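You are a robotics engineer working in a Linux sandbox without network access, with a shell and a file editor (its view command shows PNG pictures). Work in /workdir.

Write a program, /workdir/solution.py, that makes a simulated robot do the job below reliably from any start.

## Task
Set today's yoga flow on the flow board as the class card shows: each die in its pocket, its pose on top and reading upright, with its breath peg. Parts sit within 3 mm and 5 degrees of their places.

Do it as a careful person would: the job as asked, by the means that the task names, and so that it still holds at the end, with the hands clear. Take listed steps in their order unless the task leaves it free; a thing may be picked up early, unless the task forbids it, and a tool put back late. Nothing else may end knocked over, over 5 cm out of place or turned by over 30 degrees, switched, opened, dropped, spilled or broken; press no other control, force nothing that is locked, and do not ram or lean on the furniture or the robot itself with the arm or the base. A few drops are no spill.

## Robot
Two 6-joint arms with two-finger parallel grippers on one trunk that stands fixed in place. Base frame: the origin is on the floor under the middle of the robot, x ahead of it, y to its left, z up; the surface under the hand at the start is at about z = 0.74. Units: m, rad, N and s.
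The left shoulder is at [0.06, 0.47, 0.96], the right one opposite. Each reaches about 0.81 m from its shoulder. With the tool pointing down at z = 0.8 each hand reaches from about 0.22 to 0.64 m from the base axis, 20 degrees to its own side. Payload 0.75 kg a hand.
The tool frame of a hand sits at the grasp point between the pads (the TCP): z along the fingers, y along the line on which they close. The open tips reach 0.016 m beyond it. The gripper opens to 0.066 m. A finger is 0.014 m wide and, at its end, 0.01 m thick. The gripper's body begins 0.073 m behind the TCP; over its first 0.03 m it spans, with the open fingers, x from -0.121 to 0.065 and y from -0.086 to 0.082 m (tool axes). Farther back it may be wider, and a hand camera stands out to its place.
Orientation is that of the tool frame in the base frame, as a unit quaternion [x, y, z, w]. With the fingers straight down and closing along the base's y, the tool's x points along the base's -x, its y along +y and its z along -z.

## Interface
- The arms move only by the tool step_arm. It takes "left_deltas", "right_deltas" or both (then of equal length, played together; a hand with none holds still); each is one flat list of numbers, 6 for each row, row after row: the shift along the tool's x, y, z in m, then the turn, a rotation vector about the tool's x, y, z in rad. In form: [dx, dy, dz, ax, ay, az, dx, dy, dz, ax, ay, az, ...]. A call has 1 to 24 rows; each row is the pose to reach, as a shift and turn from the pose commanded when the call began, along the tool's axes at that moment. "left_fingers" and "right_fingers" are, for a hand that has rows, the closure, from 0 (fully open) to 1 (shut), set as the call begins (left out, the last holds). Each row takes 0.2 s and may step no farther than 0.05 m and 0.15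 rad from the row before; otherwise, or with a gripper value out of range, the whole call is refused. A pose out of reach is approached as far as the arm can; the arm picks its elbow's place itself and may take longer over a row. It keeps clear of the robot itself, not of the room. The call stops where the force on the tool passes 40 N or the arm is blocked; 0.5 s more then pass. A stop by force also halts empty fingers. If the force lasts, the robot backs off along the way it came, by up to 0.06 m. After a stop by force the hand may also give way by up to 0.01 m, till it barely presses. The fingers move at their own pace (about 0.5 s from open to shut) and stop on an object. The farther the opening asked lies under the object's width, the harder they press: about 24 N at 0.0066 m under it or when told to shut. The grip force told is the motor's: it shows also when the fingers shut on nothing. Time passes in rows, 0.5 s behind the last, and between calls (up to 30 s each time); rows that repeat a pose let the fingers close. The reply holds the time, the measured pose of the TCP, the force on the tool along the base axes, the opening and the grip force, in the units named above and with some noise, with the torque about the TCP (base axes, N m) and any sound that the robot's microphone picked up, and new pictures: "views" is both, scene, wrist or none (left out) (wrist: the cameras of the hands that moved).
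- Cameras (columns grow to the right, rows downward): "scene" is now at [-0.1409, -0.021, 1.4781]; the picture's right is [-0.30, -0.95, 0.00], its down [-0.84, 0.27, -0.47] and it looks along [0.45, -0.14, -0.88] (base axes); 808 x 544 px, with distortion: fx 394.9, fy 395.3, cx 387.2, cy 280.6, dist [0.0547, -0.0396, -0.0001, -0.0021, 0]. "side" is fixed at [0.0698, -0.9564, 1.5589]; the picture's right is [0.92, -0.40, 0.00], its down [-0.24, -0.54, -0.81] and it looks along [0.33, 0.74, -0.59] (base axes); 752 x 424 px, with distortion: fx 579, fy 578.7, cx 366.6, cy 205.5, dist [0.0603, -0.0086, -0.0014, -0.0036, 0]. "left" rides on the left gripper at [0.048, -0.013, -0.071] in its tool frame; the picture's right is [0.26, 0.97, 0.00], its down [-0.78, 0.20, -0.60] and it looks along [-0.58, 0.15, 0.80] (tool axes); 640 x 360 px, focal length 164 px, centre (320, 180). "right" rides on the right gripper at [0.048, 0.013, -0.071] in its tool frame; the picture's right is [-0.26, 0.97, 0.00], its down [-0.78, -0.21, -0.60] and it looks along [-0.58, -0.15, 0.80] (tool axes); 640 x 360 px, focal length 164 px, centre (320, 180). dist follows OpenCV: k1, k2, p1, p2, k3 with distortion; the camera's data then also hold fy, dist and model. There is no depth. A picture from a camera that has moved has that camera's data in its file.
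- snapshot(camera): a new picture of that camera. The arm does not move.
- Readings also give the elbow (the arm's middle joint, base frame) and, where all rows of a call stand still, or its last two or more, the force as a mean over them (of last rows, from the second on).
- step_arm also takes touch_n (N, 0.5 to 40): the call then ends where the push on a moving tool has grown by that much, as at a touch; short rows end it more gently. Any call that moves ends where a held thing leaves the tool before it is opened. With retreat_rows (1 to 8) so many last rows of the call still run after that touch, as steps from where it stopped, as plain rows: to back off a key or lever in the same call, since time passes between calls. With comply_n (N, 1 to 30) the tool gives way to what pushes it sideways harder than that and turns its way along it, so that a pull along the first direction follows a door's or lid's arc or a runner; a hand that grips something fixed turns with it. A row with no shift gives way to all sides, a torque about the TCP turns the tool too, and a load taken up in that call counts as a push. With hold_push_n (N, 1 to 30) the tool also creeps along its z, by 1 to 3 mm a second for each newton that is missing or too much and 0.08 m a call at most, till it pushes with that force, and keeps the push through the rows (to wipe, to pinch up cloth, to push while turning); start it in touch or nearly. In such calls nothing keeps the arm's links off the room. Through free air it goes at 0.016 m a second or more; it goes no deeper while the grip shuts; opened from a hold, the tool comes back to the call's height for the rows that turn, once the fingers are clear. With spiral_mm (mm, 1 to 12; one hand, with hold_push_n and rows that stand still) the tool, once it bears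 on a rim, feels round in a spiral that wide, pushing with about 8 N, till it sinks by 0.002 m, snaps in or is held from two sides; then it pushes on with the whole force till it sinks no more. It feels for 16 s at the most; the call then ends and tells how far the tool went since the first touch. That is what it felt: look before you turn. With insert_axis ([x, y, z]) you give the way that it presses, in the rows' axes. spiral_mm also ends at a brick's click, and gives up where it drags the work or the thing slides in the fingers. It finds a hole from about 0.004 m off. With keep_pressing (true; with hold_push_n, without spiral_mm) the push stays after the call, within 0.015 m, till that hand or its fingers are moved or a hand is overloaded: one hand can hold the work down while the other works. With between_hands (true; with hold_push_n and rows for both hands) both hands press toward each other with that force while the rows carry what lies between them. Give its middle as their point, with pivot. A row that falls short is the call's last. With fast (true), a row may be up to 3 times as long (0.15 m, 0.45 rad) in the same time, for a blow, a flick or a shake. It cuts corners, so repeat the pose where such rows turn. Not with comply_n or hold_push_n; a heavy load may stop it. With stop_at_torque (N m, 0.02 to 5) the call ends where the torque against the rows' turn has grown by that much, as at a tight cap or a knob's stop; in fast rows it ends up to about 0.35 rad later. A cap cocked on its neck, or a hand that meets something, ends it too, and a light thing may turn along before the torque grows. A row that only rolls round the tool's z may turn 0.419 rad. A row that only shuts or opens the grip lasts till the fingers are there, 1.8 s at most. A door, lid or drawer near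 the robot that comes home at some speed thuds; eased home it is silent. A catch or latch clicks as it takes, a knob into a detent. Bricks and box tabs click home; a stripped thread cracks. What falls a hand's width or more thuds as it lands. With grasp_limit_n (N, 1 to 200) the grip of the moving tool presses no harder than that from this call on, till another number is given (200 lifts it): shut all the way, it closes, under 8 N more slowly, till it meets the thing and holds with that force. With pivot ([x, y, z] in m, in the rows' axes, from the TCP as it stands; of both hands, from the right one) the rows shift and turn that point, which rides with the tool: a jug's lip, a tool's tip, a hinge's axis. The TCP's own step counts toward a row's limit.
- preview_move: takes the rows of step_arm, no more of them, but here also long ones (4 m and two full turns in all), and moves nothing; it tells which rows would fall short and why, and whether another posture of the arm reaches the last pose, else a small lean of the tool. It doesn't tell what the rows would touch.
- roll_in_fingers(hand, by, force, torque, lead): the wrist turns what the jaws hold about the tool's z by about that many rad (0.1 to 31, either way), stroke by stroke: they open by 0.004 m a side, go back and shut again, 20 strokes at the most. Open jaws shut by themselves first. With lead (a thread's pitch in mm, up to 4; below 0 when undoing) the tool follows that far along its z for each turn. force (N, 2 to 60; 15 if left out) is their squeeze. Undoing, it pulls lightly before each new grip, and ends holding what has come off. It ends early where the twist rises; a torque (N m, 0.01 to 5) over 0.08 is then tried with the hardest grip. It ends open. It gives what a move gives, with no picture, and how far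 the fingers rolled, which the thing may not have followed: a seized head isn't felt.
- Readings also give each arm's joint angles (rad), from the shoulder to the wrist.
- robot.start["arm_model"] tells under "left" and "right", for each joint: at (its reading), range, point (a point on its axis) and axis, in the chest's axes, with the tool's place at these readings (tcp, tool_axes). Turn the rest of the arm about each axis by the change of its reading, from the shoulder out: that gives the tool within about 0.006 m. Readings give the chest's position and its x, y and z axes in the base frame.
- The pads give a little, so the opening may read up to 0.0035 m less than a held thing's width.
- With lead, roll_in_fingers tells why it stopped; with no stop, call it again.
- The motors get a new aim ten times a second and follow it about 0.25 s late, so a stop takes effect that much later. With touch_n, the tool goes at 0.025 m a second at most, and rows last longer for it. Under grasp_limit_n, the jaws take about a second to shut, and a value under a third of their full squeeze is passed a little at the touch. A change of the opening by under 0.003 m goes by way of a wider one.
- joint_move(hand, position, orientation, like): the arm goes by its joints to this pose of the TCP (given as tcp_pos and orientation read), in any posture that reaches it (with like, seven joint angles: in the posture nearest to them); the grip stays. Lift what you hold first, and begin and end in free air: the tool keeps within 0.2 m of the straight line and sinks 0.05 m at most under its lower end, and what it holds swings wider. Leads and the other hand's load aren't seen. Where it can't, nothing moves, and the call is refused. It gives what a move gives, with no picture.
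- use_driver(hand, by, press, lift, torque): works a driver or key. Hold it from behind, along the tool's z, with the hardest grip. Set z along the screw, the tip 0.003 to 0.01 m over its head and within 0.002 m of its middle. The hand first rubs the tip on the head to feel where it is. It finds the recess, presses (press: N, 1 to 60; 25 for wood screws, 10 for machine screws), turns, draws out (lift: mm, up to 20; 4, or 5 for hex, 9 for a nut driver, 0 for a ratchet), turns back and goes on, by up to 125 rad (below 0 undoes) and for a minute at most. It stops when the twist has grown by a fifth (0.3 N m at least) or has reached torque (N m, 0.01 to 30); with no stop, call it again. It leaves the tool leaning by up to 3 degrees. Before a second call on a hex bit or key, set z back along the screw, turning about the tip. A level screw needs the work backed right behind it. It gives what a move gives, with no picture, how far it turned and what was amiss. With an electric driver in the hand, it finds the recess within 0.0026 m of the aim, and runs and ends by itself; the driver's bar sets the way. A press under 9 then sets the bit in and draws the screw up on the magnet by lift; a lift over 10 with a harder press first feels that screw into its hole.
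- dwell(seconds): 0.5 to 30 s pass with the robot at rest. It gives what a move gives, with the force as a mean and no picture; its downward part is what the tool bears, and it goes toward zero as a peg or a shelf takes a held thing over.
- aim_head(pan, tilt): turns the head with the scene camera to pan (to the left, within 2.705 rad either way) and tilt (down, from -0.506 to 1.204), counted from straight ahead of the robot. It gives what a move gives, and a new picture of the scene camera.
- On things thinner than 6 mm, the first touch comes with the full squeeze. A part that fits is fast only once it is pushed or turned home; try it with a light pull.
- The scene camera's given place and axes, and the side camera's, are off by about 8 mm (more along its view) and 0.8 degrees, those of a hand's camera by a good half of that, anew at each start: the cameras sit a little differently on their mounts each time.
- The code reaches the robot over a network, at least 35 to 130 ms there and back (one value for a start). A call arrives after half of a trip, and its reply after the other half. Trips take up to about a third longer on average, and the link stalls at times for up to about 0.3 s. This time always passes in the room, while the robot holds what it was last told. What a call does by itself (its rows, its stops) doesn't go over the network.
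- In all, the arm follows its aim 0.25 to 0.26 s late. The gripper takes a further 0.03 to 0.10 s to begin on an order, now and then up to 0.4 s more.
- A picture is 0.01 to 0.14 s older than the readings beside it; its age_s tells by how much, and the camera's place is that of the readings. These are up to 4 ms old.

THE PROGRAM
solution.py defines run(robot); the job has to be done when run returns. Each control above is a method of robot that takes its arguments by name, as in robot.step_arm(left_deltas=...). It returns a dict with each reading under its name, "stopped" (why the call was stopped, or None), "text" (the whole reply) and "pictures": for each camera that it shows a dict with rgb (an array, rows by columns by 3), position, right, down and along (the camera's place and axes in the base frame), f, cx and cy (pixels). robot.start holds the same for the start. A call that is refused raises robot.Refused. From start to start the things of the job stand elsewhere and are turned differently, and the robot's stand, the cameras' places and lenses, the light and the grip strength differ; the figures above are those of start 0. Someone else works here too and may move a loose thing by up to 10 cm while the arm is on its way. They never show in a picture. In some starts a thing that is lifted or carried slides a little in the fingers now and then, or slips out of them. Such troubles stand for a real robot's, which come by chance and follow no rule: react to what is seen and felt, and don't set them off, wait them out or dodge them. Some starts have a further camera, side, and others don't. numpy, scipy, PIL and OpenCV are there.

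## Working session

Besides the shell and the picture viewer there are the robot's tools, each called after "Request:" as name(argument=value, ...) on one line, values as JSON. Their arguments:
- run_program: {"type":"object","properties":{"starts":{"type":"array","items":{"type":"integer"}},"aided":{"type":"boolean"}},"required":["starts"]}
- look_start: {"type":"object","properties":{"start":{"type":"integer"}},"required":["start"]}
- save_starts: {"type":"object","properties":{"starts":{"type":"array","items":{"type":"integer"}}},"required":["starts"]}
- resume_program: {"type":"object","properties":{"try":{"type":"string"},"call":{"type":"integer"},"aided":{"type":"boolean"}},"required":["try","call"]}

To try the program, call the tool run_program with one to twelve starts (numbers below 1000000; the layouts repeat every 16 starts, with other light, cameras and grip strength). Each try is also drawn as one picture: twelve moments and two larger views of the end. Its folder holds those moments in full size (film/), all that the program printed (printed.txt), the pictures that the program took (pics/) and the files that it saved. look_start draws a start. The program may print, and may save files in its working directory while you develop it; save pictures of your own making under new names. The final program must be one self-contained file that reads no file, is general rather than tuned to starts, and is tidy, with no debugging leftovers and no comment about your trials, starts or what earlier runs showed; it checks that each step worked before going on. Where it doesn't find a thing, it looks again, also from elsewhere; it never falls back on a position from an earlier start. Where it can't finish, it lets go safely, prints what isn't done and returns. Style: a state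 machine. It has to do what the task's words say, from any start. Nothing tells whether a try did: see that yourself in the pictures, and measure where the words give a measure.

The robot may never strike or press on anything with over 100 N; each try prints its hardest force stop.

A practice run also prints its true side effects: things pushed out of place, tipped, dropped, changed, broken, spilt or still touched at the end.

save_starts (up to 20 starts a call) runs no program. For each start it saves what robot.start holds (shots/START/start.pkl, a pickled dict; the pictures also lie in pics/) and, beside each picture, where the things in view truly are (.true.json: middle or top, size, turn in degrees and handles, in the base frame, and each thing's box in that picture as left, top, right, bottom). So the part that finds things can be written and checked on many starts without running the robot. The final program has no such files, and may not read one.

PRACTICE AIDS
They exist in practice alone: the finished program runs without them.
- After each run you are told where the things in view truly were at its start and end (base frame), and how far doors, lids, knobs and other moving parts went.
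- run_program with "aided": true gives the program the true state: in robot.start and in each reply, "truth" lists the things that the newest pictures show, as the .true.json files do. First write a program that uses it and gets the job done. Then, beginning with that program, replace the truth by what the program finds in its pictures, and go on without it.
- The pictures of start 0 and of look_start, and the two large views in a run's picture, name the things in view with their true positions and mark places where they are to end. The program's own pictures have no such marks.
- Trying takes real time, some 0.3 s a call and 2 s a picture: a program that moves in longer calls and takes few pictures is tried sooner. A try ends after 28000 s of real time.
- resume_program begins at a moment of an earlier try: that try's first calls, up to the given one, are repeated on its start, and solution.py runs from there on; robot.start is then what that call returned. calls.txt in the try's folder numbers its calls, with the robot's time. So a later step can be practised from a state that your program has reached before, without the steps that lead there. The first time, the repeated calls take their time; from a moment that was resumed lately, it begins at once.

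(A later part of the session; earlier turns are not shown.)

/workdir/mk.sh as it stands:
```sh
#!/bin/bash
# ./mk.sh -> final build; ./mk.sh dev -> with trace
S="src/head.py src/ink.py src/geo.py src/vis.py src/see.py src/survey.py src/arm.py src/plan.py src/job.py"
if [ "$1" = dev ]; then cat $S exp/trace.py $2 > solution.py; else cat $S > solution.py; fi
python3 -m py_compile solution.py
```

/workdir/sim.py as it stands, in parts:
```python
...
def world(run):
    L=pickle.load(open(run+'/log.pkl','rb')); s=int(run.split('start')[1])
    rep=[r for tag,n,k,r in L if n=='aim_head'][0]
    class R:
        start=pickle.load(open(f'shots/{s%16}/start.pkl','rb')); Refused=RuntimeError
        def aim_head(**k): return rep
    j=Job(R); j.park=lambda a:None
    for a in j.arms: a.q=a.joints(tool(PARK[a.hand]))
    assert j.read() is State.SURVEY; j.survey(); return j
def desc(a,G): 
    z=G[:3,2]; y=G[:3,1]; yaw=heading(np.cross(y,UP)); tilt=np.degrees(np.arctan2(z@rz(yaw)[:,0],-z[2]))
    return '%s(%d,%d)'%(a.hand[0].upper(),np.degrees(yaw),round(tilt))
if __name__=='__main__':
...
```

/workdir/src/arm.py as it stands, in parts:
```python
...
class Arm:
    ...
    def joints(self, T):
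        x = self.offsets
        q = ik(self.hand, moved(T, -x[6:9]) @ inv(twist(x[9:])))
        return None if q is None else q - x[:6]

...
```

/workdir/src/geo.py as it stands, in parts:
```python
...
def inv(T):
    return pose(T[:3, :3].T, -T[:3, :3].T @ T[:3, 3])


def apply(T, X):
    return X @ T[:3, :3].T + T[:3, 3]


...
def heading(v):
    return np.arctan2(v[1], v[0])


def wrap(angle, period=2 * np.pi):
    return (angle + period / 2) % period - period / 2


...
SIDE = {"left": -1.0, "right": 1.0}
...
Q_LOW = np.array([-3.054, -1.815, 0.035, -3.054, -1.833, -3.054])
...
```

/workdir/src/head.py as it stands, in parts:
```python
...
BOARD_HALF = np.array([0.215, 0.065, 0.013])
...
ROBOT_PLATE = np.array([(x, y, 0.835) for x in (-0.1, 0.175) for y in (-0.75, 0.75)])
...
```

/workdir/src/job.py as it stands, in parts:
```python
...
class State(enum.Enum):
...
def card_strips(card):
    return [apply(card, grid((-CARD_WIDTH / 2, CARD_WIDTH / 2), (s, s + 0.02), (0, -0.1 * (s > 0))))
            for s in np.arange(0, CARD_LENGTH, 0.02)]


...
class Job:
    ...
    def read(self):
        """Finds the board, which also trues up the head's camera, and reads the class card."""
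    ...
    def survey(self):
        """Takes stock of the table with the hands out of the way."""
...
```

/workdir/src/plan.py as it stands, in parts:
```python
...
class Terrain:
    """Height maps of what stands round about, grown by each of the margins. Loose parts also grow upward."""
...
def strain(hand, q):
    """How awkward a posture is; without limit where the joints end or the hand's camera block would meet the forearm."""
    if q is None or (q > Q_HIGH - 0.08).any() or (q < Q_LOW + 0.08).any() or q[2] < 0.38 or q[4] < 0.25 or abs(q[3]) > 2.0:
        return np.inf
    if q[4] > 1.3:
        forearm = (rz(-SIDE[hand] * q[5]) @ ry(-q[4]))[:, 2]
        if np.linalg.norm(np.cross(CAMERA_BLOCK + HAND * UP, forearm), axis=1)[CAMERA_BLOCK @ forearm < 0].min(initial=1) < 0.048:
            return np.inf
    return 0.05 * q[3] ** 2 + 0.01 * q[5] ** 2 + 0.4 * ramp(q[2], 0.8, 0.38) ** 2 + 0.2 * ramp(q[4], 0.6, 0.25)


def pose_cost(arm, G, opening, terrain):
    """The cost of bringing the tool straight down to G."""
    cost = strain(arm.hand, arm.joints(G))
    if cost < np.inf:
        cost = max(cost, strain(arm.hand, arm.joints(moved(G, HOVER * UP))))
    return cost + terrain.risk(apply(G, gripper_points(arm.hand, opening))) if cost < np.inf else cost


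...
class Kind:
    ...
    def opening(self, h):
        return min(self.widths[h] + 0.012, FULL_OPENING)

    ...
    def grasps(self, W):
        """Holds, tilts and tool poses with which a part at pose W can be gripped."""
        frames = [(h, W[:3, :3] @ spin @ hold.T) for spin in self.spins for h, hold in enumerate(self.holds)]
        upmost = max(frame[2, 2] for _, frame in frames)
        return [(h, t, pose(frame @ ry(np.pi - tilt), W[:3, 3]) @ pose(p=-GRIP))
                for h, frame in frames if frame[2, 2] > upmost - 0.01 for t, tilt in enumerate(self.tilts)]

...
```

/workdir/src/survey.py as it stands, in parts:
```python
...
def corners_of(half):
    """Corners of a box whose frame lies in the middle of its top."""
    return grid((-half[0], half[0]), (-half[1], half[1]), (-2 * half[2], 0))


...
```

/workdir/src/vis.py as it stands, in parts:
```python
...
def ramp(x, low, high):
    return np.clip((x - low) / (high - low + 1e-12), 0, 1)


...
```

```bash
cd /workdir && sleep 20; cat v/simA.txt | grep -E "layout|undone|NO|r0.7|r2.5|D r|rinf|Error"; cat > t34.py <<'E'
from sim import *
for run in sys.argv[1:]:
    j=world(run); print(run,j.board[:3,3]*1e3,np.degrees(heading(j.board[:3,0])),'card foot',(inv(j.board)@j.card)[:3,3]*1e3)
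    bare=Terrain([ROBOT_PLATE, apply(j.board, corners_of(BOARD_HALF))] + card_strips(j.card), []); nocard=Terrain([apply(j.board, corners_of(BOARD_HALF))], [])
    for p in j.places[2:6]:
        out=[]
        for h,t,G in p.kind.grasps(j.board@p.P):
            for a in j.arms:
                c=pose_cost(a,G,p.kind.opening(h),nocard)
                if c<np.inf: out.append('%s%s %.1f/%.1f'%(desc(a,G),'D'*(h>=24),c,pose_cost(a,G,p.kind.opening(h),bare)))
        print('  ',p.name,(j.board@p.P)[:2,3]*1e3,out[:12])
E
python3 t34.py runs/010_start12 runs/010_start13 runs/008_start17
```

```text
layout 0 spots 9 parts 12
  undone [] grasps 18 70s
layout 1 spots 6 parts 12
  pocket 6  black  | 4.20 L(-3,15) r0.0 > L(0,15) r0.0 s0.02 [0] | 3.16 L(0,-30) r0.0 > L(-165,45) r0.0 s0.08 [14] | 1.80 L(59,45)D r0.0 > L(-38,45) r0.0 s0.12
  pocket 5  teal   | 2.92 L(87,55) r0.0 > L(-75,-35) r0.0 s0.00 [0] | 1.57 L(-120,30)D r0.0 > L(-38,30) r0.0 s0.00
  pocket 4  yellow | 0.79 L(-118,30) r0.0 > L(6,30) r0.7 s0.02
  undone [] grasps 18 38s
layout 3 spots 9 parts 12
  pocket 5  teal   | 3.52 L(98,30) r0.0 > L(-14,-30) r0.0 s0.00 [28] | 1.80 L(120,44)D r0.0 > L(-47,45) r0.0 s0.12
  pocket 4  yellow | 0.95 L(75,45) r0.0 > L(-2,45) r0.7 s0.05
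  undone [] grasps 16 33s
layout 4 spots 7 parts 12
  pocket 1  green  | 3.24 L(-147,-30) r0.0 > L(-135,45) r0.0 s0.09 [14] | 1.84 L(-179,45)D r0.0 > L(-41,45) r0.0 s0.16
  pocket 2  purple | 0.80 L(99,30) r0.0 > L(3,30) r0.7 s0.02
  pocket 5  teal   | 1.42 L(100,45) r0.0 > L(-176,-45) r0.7 s0.32
  undone ['hole 1'] grasps 16 49s
layout 6 spots 7 parts 12
  pocket 5  teal   | 2.47 L(-96,-15) r0.7 > L(-119,55) r0.0 s0.10 [19] | 0.22 L(-30,15) r0.0 > L(-86,15) r0.2 s0.01
  undone [] grasps 17 61s
layout 7 spots 9 parts 12
  hole 1    blue   | 1.01 L(-95,40) r0.7 > L(54,40) r0.0 s0.07
  undone [] grasps 16 49s
layout 9 spots 5 parts 12
  pocket 5  teal   | 1.44 L(-66,-30) r0.0 > L(-5,60) r0.7 s0.17
  pocket 4  yellow | 0.79 L(40,30) r0.0 > L(-5,30) r0.7 s0.02
  undone ['pocket 6'] grasps 14 46s
layout 14 spots 9 parts 12
  pocket 2  purple | 0.73 L(-4,15) r0.0 > L(0,15) r0.7 s0.01
  pocket 4  yellow | 1.96 L(-84,15) r0.0 > L(-60,15) r0.0 s0.00 [0] | 0.93 R(30,45) r0.0 > R(0,45) r0.7 s0.06
  undone ['hole 3'] grasps 16 62s
runs/010_start12 [ 612.2  194.   766. ] -86.79186769623213 card foot [124.6 158.4 -26. ]
   pocket 3 [ 626.3  228.9] ['L(-86,30) 0.0/0.0', 'L(-86,45) 0.1/0.1', 'L(-176,-30) 0.1/0.1', 'L(-176,-15) 0.1/0.1', 'L(93,-30) 0.0/0.0', 'L(93,-15) 0.2/0.2', 'L(3,15) 0.0/0.0', 'L(3,30) 0.0/0.0', 'L(3,45) 0.2/0.2', 'L(3,55) 0.3/0.3', 'L(138,-30)D 0.1/0.1', 'L(138,-15)D 0.1/0.1']
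   pocket 4 [ 630.1  161. ] ['L(-176,-30) 0.1/0.1', 'L(3,30) 0.0/0.0', 'L(3,45) 0.1/0.1', 'L(3,55) 0.2/0.2', 'L(138,-30)D 0.1/0.1', 'L(138,-15)D 0.2/0.2', 'L(-41,30)D 0.0/0.0', 'L(-41,45)D 0.2/0.2']
   pocket 5 [ 633.9   93.1] ['L(3,45) 0.0/0.0', 'L(3,55) 0.1/0.1', 'L(138,-30)D 0.1/0.1', 'L(-41,30)D 0.0/0.0', 'L(-41,45)D 0.2/0.2']
   pocket 6 [ 637.7   25.2] []
runs/010_start13 [ 606.9  199.2  766. ] -79.99426592089159 card foot [ 18.7 166.4 -26. ]
   pocket 3 [ 616.8  235.5] ['L(-79,15) 0.0/0.0', 'L(-79,30) 0.0/0.0', 'L(-79,45) 0.1/0.1', 'L(-169,-30) 0.1/0.1', 'L(-169,-15) 0.1/0.1', 'L(100,-30) 0.0/0.0', 'L(100,-15) 0.0/0.0', 'L(10,15) 0.0/0.0', 'L(10,30) 0.0/0.0', 'L(10,45) 0.1/0.1', 'L(10,55) 0.2/0.2', 'L(145,-30)D 0.2/0.2']
   pocket 4 [ 628.6  168.5] ['L(-79,30) 0.1/0.1', 'L(-79,45) 0.1/0.1', 'L(-169,-30) 0.1/0.1', 'L(100,-30) 0.1/0.1', 'L(10,30) 0.0/0.0', 'L(10,45) 0.1/0.1', 'L(10,55) 0.1/0.1', 'L(145,-30)D 0.1/0.1', 'L(-34,15)D 0.2/0.2', 'L(-34,30)D 0.0/0.0']
   pocket 5 [ 640.4  101.5] ['L(-34,30)D 0.0/0.0', 'L(-34,45)D 0.2/0.2']
   pocket 6 [ 652.2   34.6] []
runs/008_start17 [ 596.9  202.5  766. ] -83.12041894228179 card foot [150.7 139.7 -26. ]
   pocket 3 [ 608.7  238.1] ['L(-83,15) 0.0/0.0', 'L(-83,30) 0.0/0.0', 'L(-83,45) 0.1/0.1', 'L(-173,-30) 0.1/0.1', 'L(-173,-15) 0.1/0.1', 'L(-173,0) 0.2/0.2', 'L(96,-30) 0.0/0.0', 'L(96,-15) 0.0/0.0', 'L(96,0) 0.2/0.2', 'L(6,15) 0.0/0.0', 'L(6,30) 0.0/0.0', 'L(6,45) 0.2/0.2']
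   pocket 4 [ 616.9  170.6] ['L(-83,30) 0.0/0.0', 'L(-83,45) 0.1/0.1', 'L(-173,-30) 0.1/0.1', 'L(-173,-15) 0.1/0.1', 'L(96,-30) 0.0/0.0', 'L(6,15) 0.1/0.1', 'L(6,30) 0.0/0.0', 'L(6,45) 0.1/0.1', 'L(6,55) 0.1/0.1', 'L(141,-30)D 0.1/0.1', 'L(141,-15)D 0.1/0.1', 'L(-38,15)D 0.0/0.0']
   pocket 5 [ 625.   103.1] ['L(6,45) 0.1/0.1', 'L(6,55) 0.1/0.1', 'L(-38,30)D 0.0/0.0']
   pocket 6 [ 633.2   35.6] ['L(-38,45)D 0.1/0.1']
```

```bash
cd /workdir && cat > ed.py <<'E'
def sub(f,a,b,n=1):
    s=open(f).read(); assert a in s,(f,a); open(f,'w').write(s.replace(a,b) if n==0 else s.replace(a,b,n))
def between(f,a,b,new):
    s=open(f).read(); i=s.index(a); j=s.index(b,i) if b else len(s); open(f,'w').write(s[:i]+new+s[j:])
E
python3 - <<'E'
from ed import *
between('src/geo.py','Q_LOW =','\n\n\ndef fk','''Q_LOW = np.array([-2.97, -1.73, 0.38, -2.0, 0.25, -2.97])
Q_HIGH = np.array([2.97, 1.195, 3.02, 2.0, 2.11, 2.97])''')
sub('src/plan.py',"if q is None or (q > Q_HIGH - 0.08).any() or (q < Q_LOW + 0.08).any() or q[2] < 0.38 or q[4] < 0.25 or abs(q[3]) > 2.0:","if q is None or (q > Q_HIGH).any() or (q < Q_LOW).any():")
sub('src/plan.py',"    return 0.05 * q[3] ** 2 + 0.01 * q[5] ** 2 + 0.4 * ramp(q[2], 0.8, 0.38) ** 2 + 0.2 * ramp(q[4], 0.6, 0.25)",
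"""    near_ends = 0.6 * (max(q[1] - 1.1, 0) / 0.095) ** 2 + 0.4 * (max(0.8 - q[2], 0) / 0.42) ** 2 + 0.6 * max(0.6 - q[4], 0)
    return 0.05 * q[3] ** 2 + 0.01 * q[5] ** 2 + near_ends""")
sub('sim.py',"    assert j.read() is State.SURVEY; j.survey(); return j","""    assert j.read() is State.SURVEY; j.survey()
    tb=[t for t in rep['truth'] if 'board' in t['name']][0]
    for a in j.arms: a.offsets[6:8]=j.board[:2,3]-tb['centre'][:2]; a.offsets[0]=SIDE[a.hand]*0*wrap(heading(j.board[:3,0])-np.radians(tb['yaw']))
    return j""")
sub('t34.py',"out.append('%s%s %.1f/%.1f'%(desc(a,G),'D'*(h>=24),c,pose_cost(a,G,p.kind.opening(h),bare)))","out.append('%s%s %.1f q%.2f,%.2f'%(desc(a,G),'D'*(h>=24),pose_cost(a,G,p.kind.opening(h),bare),*a.joints(G)[1:3]))")
sub('t34.py',"j.places[2:6]","j.places"); sub('t34.py',"        print('  ',p.name","        if len(out)<5: print('  ',p.name")
E
python3 t34.py runs/008_* runs/010_*
```

```text
runs/008_start16 [ 532.3   45.9  766. ] -87.6018334455556 card foot [138.3 141.9 -26. ]
runs/008_start17 [ 596.9  202.5  766. ] -83.12041894228179 card foot [150.7 139.7 -26. ]
   pocket 6 [ 633.2   35.6] ['L(-38,45)D 0.1 q1.09,0.89']
runs/008_start19 [ 583.9   97.5  766. ] -92.34773229217913 card foot [ 31.6 145.3 -26. ]
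   pocket 5 [595.7  -5.1] ['R(42,45)D 0.2 q1.03,1.02', 'L(-47,45)D 0.1 q1.11,0.84']
runs/008_start20 [ 620.7  210.4  766. ] 93.0667786293649 card foot [-121.7 -128.4  -26. ]
   pocket 1 [ 613.8   39.8] ['L(-41,30)D 0.4 q1.17,0.60', 'L(-41,45)D 0.2 q1.01,1.06']
   hole 1 [ 669.8   42.8] ['L(-41,50) 0.5 q1.17,0.76', 'L(-26,50) 0.5 q1.18,0.75']
runs/008_start22 [ 522.9  213.1  766. ] -86.76680010940159 card foot [199.6 140.6 -26. ]
runs/008_start23 [ 550.3   73.3  766. ] -95.57172441004082 card foot [-120.4  128.3  -26. ]
runs/008_start25 [ 580.8  169.6  766. ] -95.40484375181538 card foot [-113.2  115.6  -26. ]
runs/008_start30 [ 532.6   10.3  766. ] -90.01434165493343 card foot [-91.7 185.4 -26. ]
runs/010_start10 [ 589.   101.2  766. ] -93.94961245613992 card foot [ 59.6 147.9 -26. ]
   pocket 5 [598.   -1.7] ['R(41,45)D 0.2 q1.05,0.97', 'L(-48,45)D 0.1 q1.10,0.86']
runs/010_start11 [ 572.7  137.9  766. ] -94.3110509830945 card foot [ 28.1 185.6 -26. ]
runs/010_start12 [ 612.2  194.   766. ] -86.79186769623213 card foot [124.6 158.4 -26. ]
   pocket 6 [ 637.7   25.2] ['R(48,55)D 0.9 q1.19,0.79', 'L(-41,45)D 0.1 q1.11,0.84']
runs/010_start13 [ 606.9  199.2  766. ] -79.99426592089159 card foot [ 18.7 166.4 -26. ]
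   pocket 5 [ 640.4  101.5] ['L(-79,45) 0.2 q1.15,0.77', 'L(10,45) 0.1 q1.11,0.85', 'L(10,55) 0.1 q1.10,0.96', 'L(-34,30)D 0.0 q1.03,0.90']
   pocket 6 [ 652.2   34.6] ['L(-34,45)D 0.1 q1.11,0.86']
runs/010_start15 [ 600.4  126.7  766. ] -91.55366776883703 card foot [-105.4  110.6  -26. ]
   pocket 5 [ 613.7   24.3] ['R(43,45)D 0.5 q1.18,0.71', 'L(-46,45)D 0.2 q1.05,0.98']
   pocket 6 [611.8 -43.6] ['R(-1,45) 0.2 q1.15,0.76', 'R(-1,55) 0.2 q1.13,0.90', 'R(43,30)D 0.0 q1.11,0.73', 'R(43,45)D 0.2 q0.98,1.13']
runs/010_start2 [ 590.7   37.8  766. ] -87.49469263957246 card foot [-26.2 166.6 -26. ]
   pocket 4 [ 608.1    4.5] ['R(47,45)D 0.1 q1.08,0.90', 'L(-42,45)D 0.1 q1.07,0.93']
runs/010_start5 [539.3 -50.  766. ] 98.40066203133945 card foot [  99.8 -153.2  -26. ]
runs/010_start8 [ 560.7  123.8  766. ] -94.77738497115634 card foot [-14.3 126.4 -26. ]
```

```bash
cd /workdir && (OMP_NUM_THREADS=1 python3 sim.py 'runs/008_start[23][05]' > v/simA.txt 2>&1 &) ; OMP_NUM_THREADS=1 python3 sim.py 'runs/010_start1[23]' > v/simB.txt 2>&1; sleep 45;  cat v/simA.txt v/simB.txt
```

```text
layout 12 spots 8 parts 12
  pocket 1  green  | 1.41 L(32,45) r0.0 > L(-15,-30) r0.0 s0.00 [14] | 0.04 L(-15,0) r0.0 > L(3,0) r0.0 s0.00
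  pocket 2  purple | 0.08 L(25,0) r0.0 > L(93,0) r0.0 s0.04
  pocket 6  black  | 3.57 L(-4,-15) r0.2 > L(-135,55) r0.0 s0.09 [19] | 1.83 L(89,45)D r0.0 > L(-41,45) r0.0 s0.13
  pocket 5  teal   | 2.52 L(-117,-15) r0.0 > L(29,55) r0.0 s0.12 [19] | 0.94 L(-150,45) r0.0 > L(3,45) r0.7 s0.05
  hole 2    orange | 0.12 L(-153,30) r0.0 > L(33,30) r0.0 s0.05
  hole 1    blue   | 0.10 L(15,30) r0.0 > L(33,30) r0.0 s0.05
  hole 6    orange | 0.29 R(145,40) r0.0 > R(63,40) r0.0 s0.02
  pocket 3  red    | 1.60 L(-89,-15) r0.0 > L(-165,55) r0.0 s0.08 [19] | 0.07 L(14,15) r0.0 > L(-86,15) r0.0 s0.02
  pocket 4  yellow | 0.78 L(68,30) r0.0 > L(3,30) r0.7 s0.02
  hole 4    blue   | 0.04 L(-63,30) r0.0 > L(3,30) r0.0 s0.03
  hole 3    orange | 0.32 L(-43,40) r0.0 > L(63,40) r0.0 s0.06
  hole 5    blue   | 2.11 R(-5,30) r0.0 > R(29,30) r0.0 s0.01 [0] | 0.05 L(-90,30) r0.0 > L(-11,30) r0.0 s0.01
  undone [] grasps 17 40s
layout 13 spots 5 parts 12
  pocket 1  green  | 1.71 L(3,45) r0.2 > L(0,-30) r0.0 s0.01 [14] | 0.03 L(0,15) r0.0 > L(10,15) r0.0 s0.00
  pocket 2  purple | 0.06 L(-47,0) r0.0 > L(-79,0) r0.0 s0.01
  pocket 6  black  | 3.40 L(-9,-15) r0.0 > L(-89,55) r0.0 s0.13 [19] | 1.81 L(134,45)D r0.0 > L(-34,45) r0.0 s0.13
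  pocket 5  teal   | 1.76 L(81,55) r0.0 > L(-74,-35) r0.0 s0.01 [0] | 0.39 L(-165,45) r0.0 > L(-79,45) r0.0 s0.20
  pocket 4  yellow | 0.25 L(-63,30) r0.0 > L(-79,30) r0.0 s0.03
  pocket 3  red    | 1.42 L(-57,-30) r0.0 > L(45,45) r0.0 s0.07 [14] | 0.06 L(45,15) r0.0 > L(-79,15) r0.0 s0.02
  hole 1    blue   | 0.11 L(-50,15) r0.0 > L(10,15) r0.0 s0.01
  hole 4    blue   | 0.07 L(-91,30) r0.0 > L(10,30) r0.0 s0.03
  hole 2    orange | 0.12 L(-152,30) r0.0 > L(25,30) r0.0 s0.05
  hole 6    orange | 0.29 L(-29,40) r0.0 > L(-19,40) r0.0 s0.04
  hole 3    orange | 0.05 L(-64,30) r0.0 > L(10,30) r0.0 s0.05
  hole 5    blue   | 2.39 R(41,40) r0.0 > R(90,40) r0.0 s0.03 [0] | 0.07 L(44,30) r0.0 > L(-19,30) r0.0 s0.01
  undone [] grasps 17 31s
```

```bash
cd /workdir && sleep 60; cat v/simA.txt; ./mk.sh dev
```

```text
layout 4 spots 7 parts 12
  hole 3    orange | 0.05 L(-6,30) r0.0 > L(-26,30) r0.0 s0.00
  hole 4    blue   | 0.36 L(-45,40) r0.0 > L(-56,40) r0.0 s0.05
  hole 6    orange | 0.03 L(-55,30) r0.0 > L(-41,30) r0.0 s0.03
  hole 2    orange | 0.28 L(-136,40) r0.0 > L(-11,40) r0.0 s0.02
  pocket 4  yellow | 0.09 L(-44,0) r0.0 > L(3,0) r0.0 s0.02
  pocket 5  teal   | 1.42 L(100,45) r0.0 > L(-176,-45) r0.7 s0.33
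  pocket 3  red    | 1.68 L(78,45) r0.0 > L(14,-30) r0.0 s0.01 [14] | 0.31 L(14,30) r0.0 > L(-86,30) r0.2 s0.04
  pocket 6  black  | 2.66 L(5,15) r0.0 > L(0,15) r0.0 s0.02 [0] | 1.63 L(0,-30) r0.0 > L(-86,60) r0.2 s0.11
  hole 5    blue   | 2.15 R(67,30) r0.0 > R(59,30) r0.0 s0.00 [0] | 0.12 L(0,15) r0.0 > L(3,15) r0.0 s0.00
  hole 1    blue   | 3.92 R(-3,30) r0.0 > R(59,30) r0.0 s0.00 [0] | 1.88 L(-165,50) r0.0 > L(-41,50) r0.7 s0.50
  pocket 1  green  | 3.22 L(32,55) r0.0 > L(-60,-35) r0.0 s0.00 [0] | 1.86 L(75,45)D r0.0 > L(-41,45) r0.0 s0.19
  pocket 2  purple | 0.80 L(99,30) r0.0 > L(3,30) r0.7 s0.02
  undone [] grasps 17 62s
layout 9 spots 5 parts 12
  pocket 4  yellow | 0.06 L(40,15) r0.0 > L(-5,15) r0.0 s0.01
  pocket 3  red    | 1.44 L(-67,-30) r0.0 > L(90,60) r0.0 s0.09 [0] | 0.09 L(90,15) r0.0 > L(-95,15) r0.0 s0.02
  pocket 1  green  | 1.94 L(6,30) r0.2 > L(-74,-30) r0.0 s0.01 [28] | 0.03 L(-75,16) r0.0 > L(-5,15) r0.0 s0.00
  pocket 2  purple | 0.14 L(-68,0) r0.0 > L(-95,0) r0.0 s0.02
  hole 1    blue   | 0.08 L(-98,30) r0.0 > L(39,30) r0.0 s0.05
  hole 2    orange | 0.10 L(-63,15) r0.0 > L(-20,15) r0.0 s0.00
  hole 3    orange | 0.09 L(-2,30) r0.0 > L(9,30) r0.0 s0.04
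  hole 6    orange | 0.05 R(-5,30) r0.0 > R(39,30) r0.0 s0.00
  pocket 6  black  | 2.91 L(-20,-15) r0.0 > L(-135,55) r0.0 s0.09 [19] | 0.86 L(134,45) r0.0 > L(-5,45) r0.0 s0.68
  pocket 5  teal   | 2.14 L(-66,-30) r0.0 > L(-5,60) r2.5 s0.17
  hole 5    blue   | 0.55 R(145,40) r0.2 > R(54,40) r0.0 s0.08
  hole 4    blue   | 2.17 L(-90,40) r0.0 > L(-120,40) r0.0 s0.09 [90] | 0.85 L(59,50) r0.0 > L(-155,-40) r0.0 s0.06
  undone [] grasps 16 42s
layout 14 spots 9 parts 12
  pocket 1  green  | 1.93 L(-17,30) r0.2 > L(-14,-30) r0.0 s0.00 [28] | 0.04 L(-15,1) r0.0 > L(0,0) r0.0 s0.00
  pocket 6  black  | 1.43 R(-26,-30) r0.0 > R(119,60) r0.0 s0.10 [0] | 0.04 R(29,0) r0.0 > R(0,0) r0.0 s0.00
  hole 4    blue   | 0.08 R(109,30) r0.0 > R(74,30) r0.0 s0.02
  hole 1    blue   | 0.10 L(-146,30) r0.0 > L(14,30) r0.0 s0.05
  hole 6    orange | 0.13 R(-90,30) r0.0 > R(-15,30) r0.0 s0.05
  pocket 5  teal   | 1.71 R(90,30) r0.0 > R(30,-30) r0.0 s0.00 [28] | 0.06 R(-60,15) r0.0 > R(89,15) r0.0 s0.01
  hole 5    blue   | 0.12 R(155,30) r0.0 > R(0,30) r0.0 s0.04
  hole 3    orange | 0.09 L(-15,30) r0.0 > L(-75,30) r0.0 s0.02
  hole 2    orange | 0.09 L(-106,30) r0.0 > L(0,30) r0.0 s0.04
  pocket 2  purple | 0.73 L(-4,15) r0.0 > L(0,15) r0.7 s0.01
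  pocket 3  red    | 1.82 L(-71,-15) r0.0 > L(44,55) r0.0 s0.09 [19] | 0.29 L(44,30) r0.0 > L(-90,30) r0.2 s0.03
  pocket 4  yellow | 1.27 L(5,15) r0.0 > L(-29,15) r0.0 s0.01 [0] | 0.24 R(59,30) r0.0 > R(89,30) r0.2 s0.03
  undone [] grasps 17 51s
```

Request:
run_program(starts=[13,20,25], aided=true)

```text
start 13: the program ran to its end; ended at 2726 s after 914 calls; force stops 0; side effects: none; picture: runs/012_start13/film.png
truly, at the start (base frame, m): flow board middle [0.587, 0.199, 0.753], turned -80.0 degrees; green pose die middle [0.333, 0.191, 0.76], turned -88.0 degrees; purple pose die middle [0.369, 0.364, 0.76], turned -45.0 degrees; red pose die middle [0.423, 0.205, 0.76], turned -145.0 degrees; yellow pose die middle [0.428, 0.284, 0.76], turned -62.0 degrees; teal pose die middle [0.322, 0.266, 0.76], turned -9.0 degrees; black pose die middle [0.44, 0.108, 0.76], turned -7.0 degrees; blue breath peg middle [0.44, 0.033, 0.755], turned 92.0 degrees; orange breath peg middle [0.516, -0.052, 0.755], turned 178.0 degrees; orange breath peg middle [0.307, 0.104, 0.755], turned 94.0 degrees; blue breath peg middle [0.371, 0.046, 0.755], turned -30.0 degrees; blue breath peg middle [0.638, -0.059, 0.755], turned 105.0 degrees; orange breath peg middle [0.384, -0.128, 0.755], turned -131.0 degrees; peg holder middle [0.395, -0.05, 0.75], turned -90.0 degrees; white petal middle [0.43, 0.589, 0.784], turned -90.0 degrees
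truly, at the end (base frame, m): flow board middle [0.587, 0.199, 0.753], turned -80.0 degrees; green pose die middle [0.333, 0.191, 0.76], turned -88.0 degrees; purple pose die middle [0.369, 0.364, 0.76], turned -45.0 degrees; red pose die middle [0.423, 0.205, 0.76], turned -145.0 degrees; yellow pose die middle [0.428, 0.284, 0.76], turned -62.0 degrees; teal pose die middle [0.322, 0.266, 0.76], turned -9.0 degrees; black pose die middle [0.44, 0.108, 0.76], turned -7.0 degrees; blue breath peg middle [0.44, 0.033, 0.755], turned 92.0 degrees; orange breath peg middle [0.516, -0.052, 0.755], turned 178.0 degrees; orange breath peg middle [0.307, 0.104, 0.755], turned 94.0 degrees; blue breath peg middle [0.371, 0.046, 0.755], turned -30.0 degrees; blue breath peg middle [0.638, -0.059, 0.755], turned 105.0 degrees; orange breath peg middle [0.384, -0.128, 0.755], turned -131.0 degrees; white petal middle [0.43, 0.589, 0.784], turned -90.0 degrees; white petal middle [0.43, 0.645, 0.784], turned -90.0 degrees; white petal middle [0.43, 0.701, 0.784], turned -90.0 degrees
not make out the board
CALIBRATE: the right hand does not make out the board
CALIBRATE: the right hand does not make out the board
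CALIBRATE: the right hand does not make out the board
CALIBRATE: the right hand does not make out the board
CALIBRATE: the right hand does not make out the board
CALIBRATE: the right hand does not make out the board
CALIBRATE: the right hand does not make out the board
CALIBRATE: the right hand does not make out the board
CALIBRATE: the right hand does not make out the board
CALIBRATE: the right hand does not make out the board
CALIBRATE: the right hand does not make out the board
CALIBRATE: the right hand does not make out the board
CALIBRATE: the right hand does not make out the board
CALIBRATE: the right hand does not make out the board
CALIBRATE: the right hand does not make out the board
CALIBRATE: the right hand does not make out the board
CALIBRATE: the right hand does not make out the board
CALIBRATE: the right hand does not make out the board
CALIBRATE: the right hand does not make out the board
CALIBRATE: the right hand does not make out the board
CALIBRATE: the right hand does not make out the board
CALIBRATE: the right hand does not make out the board
CALIBRATE: the right hand does not make out the board
CALIBRATE: the right hand does not make out the board
CALIBRATE: the right hand does not make out the board
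CALIBRATE: the right hand does not make out the board
CALIBRATE: the right hand does not make out the board
CALIBRATE: the right hand does not make out the board
CALIBRATE: the right hand does not make out the board
CALIBRATE: the right hand does not make out the board
CALIBRATE: the right hand does not make out the board
CALIBRATE: the right hand does not make out the board
CALIBRATE: the right hand does not make out the board
CALIBRATE: the right hand does not make out the board
CALIBRATE: the right hand does not make out the board
CALIBRATE: the right hand does not make out the board
CALIBRATE: the right hand does not make out the board
CALIBRATE: the right hand does not make out the board
CALIBRATE: the right hand does not make out the board
CALIBRATE: the right hand does not make out the board
CALIBRATE: the right hand does not make out the board
CALIBRATE: the right hand does not make out the board
CALIBRATE: the right hand does not make out the board
Not done: pocket 1, pocket 2, pocket 3, pocket 4, pocket 5, pocket 6, hole 1, hole 2, hole 3, hole 4, hole 5, hole 6
calls 914 t 2725.7 real 3170 cpu 1701

start 20: the program ran to its end; ended at 3 s after 1 calls; force stops 0; side effects: none; picture: runs/012_start20/film.png
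truly, at the start (base frame, m): flow board middle [0.614, 0.211, 0.753], turned 93.0 degrees; green pose die middle [0.378, 0.05, 0.76], turned -58.0 degrees; purple pose die middle [0.36, 0.361, 0.76], turned -171.0 degrees; red pose die middle [0.434, 0.194, 0.76], turned 169.0 degrees; yellow pose die middle [0.45, 0.281, 0.76], turned 47.0 degrees; teal pose die middle [0.464, 0.359, 0.76], turned 9.0 degrees; black pose die middle [0.489, 0.038, 0.76], turned 0.0 degrees; blue breath peg middle [0.499, -0.087, 0.755], turned -171.0 degrees; orange breath peg middle [0.333, -0.121, 0.755], turned -180.0 degrees; orange breath peg middle [0.311, 0.004, 0.755], turned 76.0 degrees; blue breath peg middle [0.496, -0.131, 0.755], turned -50.0 degrees; blue breath peg middle [0.562, -0.077, 0.755], turned -72.0 degrees; orange breath peg middle [0.493, 0.205, 0.755], turned -7.0 degrees; peg holder middle [0.395, -0.05, 0.75], turned -90.0 degrees
truly, at the end (base frame, m): flow board middle [0.614, 0.211, 0.753], turned 93.0 degrees; green pose die middle [0.378, 0.05, 0.76], turned -58.0 degrees; purple pose die middle [0.36, 0.361, 0.76], turned -171.0 degrees; red pose die middle [0.434, 0.194, 0.76], turned 169.0 degrees; yellow pose die middle [0.45, 0.281, 0.76], turned 47.0 degrees; teal pose die middle [0.464, 0.359, 0.76], turned 9.0 degrees; black pose die middle [0.489, 0.038, 0.76], turned 0.0 degrees; blue breath peg middle [0.499, -0.087, 0.755], turned -171.0 degrees; orange breath peg middle [0.333, -0.121, 0.755], turned -180.0 degrees; orange breath peg middle [0.311, 0.004, 0.755], turned 76.0 degrees; blue breath peg middle [0.496, -0.131, 0.755], turned -50.0 degrees; blue breath peg middle [0.562, -0.077, 0.755], turned -72.0 degrees; orange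 breath peg middle [0.493, 0.205, 0.755], turned -7.0 degrees; peg holder middle [0.395, -0.05, 0.75], turned -90.0 degrees; white petal middle [0.429, 0.589, 0.784], turned -90.0 degrees; white petal middle [0.429, 0.645, 0.784], turned -90.0 degrees
Traceback (most recent call last):
  File "solution.py", line 1966, in run
    try: Job(spy).run()
         ~~~~~~~~~~~~^^
  File "solution.py", line 1465, in run
    state = getattr(self, state.name.lower())()
  File "solution.py", line 1921, in g
    try: r=f(self,*a,**k)
           ~^^^^^^^^^^^^^
  File "solution.py", line 1593, in read
    self.park(arm)
    ~~~~~~~~~^^^^^
  File "solution.py", line 1541, in park
    self.travel(arm, G, FULL_OPENING)
    ~~~~~~~~~~~^^^^^^^^^^^^^^^^^^^^^^
  File "solution.py", line 1532, in travel
    path = route(arm, G, self.terrain(held), points)
                         ~~~~~~~~~~~~^^^^^^
  File "solution.py", line 1482, in terrain
    fixed = [ROBOT_PLATE, apply(self.board, corners_of(BOARD_HALF))] + card_strips(self.card) + self.woodwork
                          ~~~~~^^^^^^^^^^^^^^^^^^^^^^^^^^^^^^^^^^^^
  File "solution.py", line 121, in apply
    return X @ T[:3, :3].T + T[:3, 3]
               ~^^^^^^^^
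TypeError: 'NoneType' object is not subscriptable

calls 1 t 2.5 real 2 cpu 2

start 25: the program ran to its end; ended at 1415 s after 655 calls; force stops 0; side effects: none; picture: runs/012_start25/film.png
truly, at the start (base frame, m): flow board middle [0.575, 0.169, 0.753], turned -96.0 degrees; green pose die middle [0.34, 0.07, 0.76], turned -84.0 degrees; purple pose die middle [0.322, 0.429, 0.76], turned -71.0 degrees; red pose die middle [0.421, 0.17, 0.76], turned -157.0 degrees; yellow pose die middle [0.328, 0.166, 0.76], turned -47.0 degrees; teal pose die middle [0.339, 0.298, 0.76], turned 22.0 degrees; black pose die middle [0.417, 0.064, 0.76], turned -20.0 degrees; blue breath peg middle [0.298, -0.092, 0.755], turned 97.0 degrees; orange breath peg middle [0.354, 0.02, 0.755], turned 134.0 degrees; orange breath peg middle [0.482, -0.128, 0.755], turned -139.0 degrees; blue breath peg middle [0.384, -0.148, 0.755], turned -159.0 degrees; blue breath peg middle [0.367, -0.125, 0.749], turned 0.0 degrees; orange breath peg middle [0.297, 0.017, 0.755], turned -29.0 degrees; peg holder middle [0.395, -0.05, 0.75], turned -90.0 degrees
truly, at the end (base frame, m): flow board middle [0.573, 0.17, 0.753], turned -96.0 degrees; green pose die middle [0.608, 0.338, 0.774], turned -96.0 degrees; purple pose die middle [0.601, 0.269, 0.774], turned -96.0 degrees; red pose die middle [0.594, 0.202, 0.774], turned -96.0 degrees; yellow pose die middle [0.585, 0.135, 0.774], turned -96.0 degrees; teal pose die middle [0.579, 0.066, 0.774], turned -96.0 degrees; black pose die middle [0.349, 0.073, 0.76], turned 128.0 degrees; blue breath peg middle [0.552, 0.343, 0.77], turned 138.0 degrees; orange breath peg middle [0.537, 0.208, 0.77], turned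 154.0 degrees; orange breath peg middle [0.515, 0.005, 0.77], turned -165.0 degrees; blue breath peg middle [0.523, 0.073, 0.77], turned 114.0 degrees; blue breath peg middle [0.53, 0.141, 0.77], turned -167.0 degrees; orange breath peg middle [0.545, 0.276, 0.77], turned 17.0 degrees; white petal middle [0.43, 0.589, 0.784], turned -90.0 degrees; white petal middle [0.43, 0.645, 0.784], turned -90.0 degrees; white petal middle [0.43, 0.701, 0.784], turned -90.0 degrees
APPROACH: the green die is not where it was
INSERT: the black die does not sit in the fingers as it should
INSERT: the black die does not sit in the fingers as it should
INSERT: the black die does not sit in the fingers as it should
GRASP: the black die is not in the fingers
RECOVER: the left arm stopped: stopped in row 1 (left hand): the held thing left the tool; the commanded pose is now the measured one
INSERT: the black die does not sit in the fingers as it should
INSERT: the black die does not sit in the fingers as it should
INSERT: the black die does not sit in the fingers as it should
INSERT: the black die does not sit in the fingers as it should
INSERT: the black die does not sit in the fingers as it should
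INSERT: the black die does not sit in the fingers as it should
INSERT: the black die does not sit in the fingers as it should
INSERT: the black die does not sit in the fingers as it should
Not done: pocket 6
calls 655 t 1415.5 real 1269 cpu 302
```

```bash
cd /workdir; wc -l src/*.py; ls runs | tail -20
```

```text
  145 src/arm.py
  105 src/geo.py
   53 src/head.py
   29 src/ink.py
  502 src/job.py
   45 src/kin.py
  267 src/plan.py
  353 src/see.py
  127 src/survey.py
  308 src/vis.py
   16 src/vis0.py
 1950 total
008_start17
008_start19
008_start20
008_start22
008_start23
008_start25
008_start30
009_start0
010_start10
010_start11
010_start12
010_start13
010_start15
010_start2
010_start5
010_start8
011_start0
012_start13
012_start20
012_start25
```

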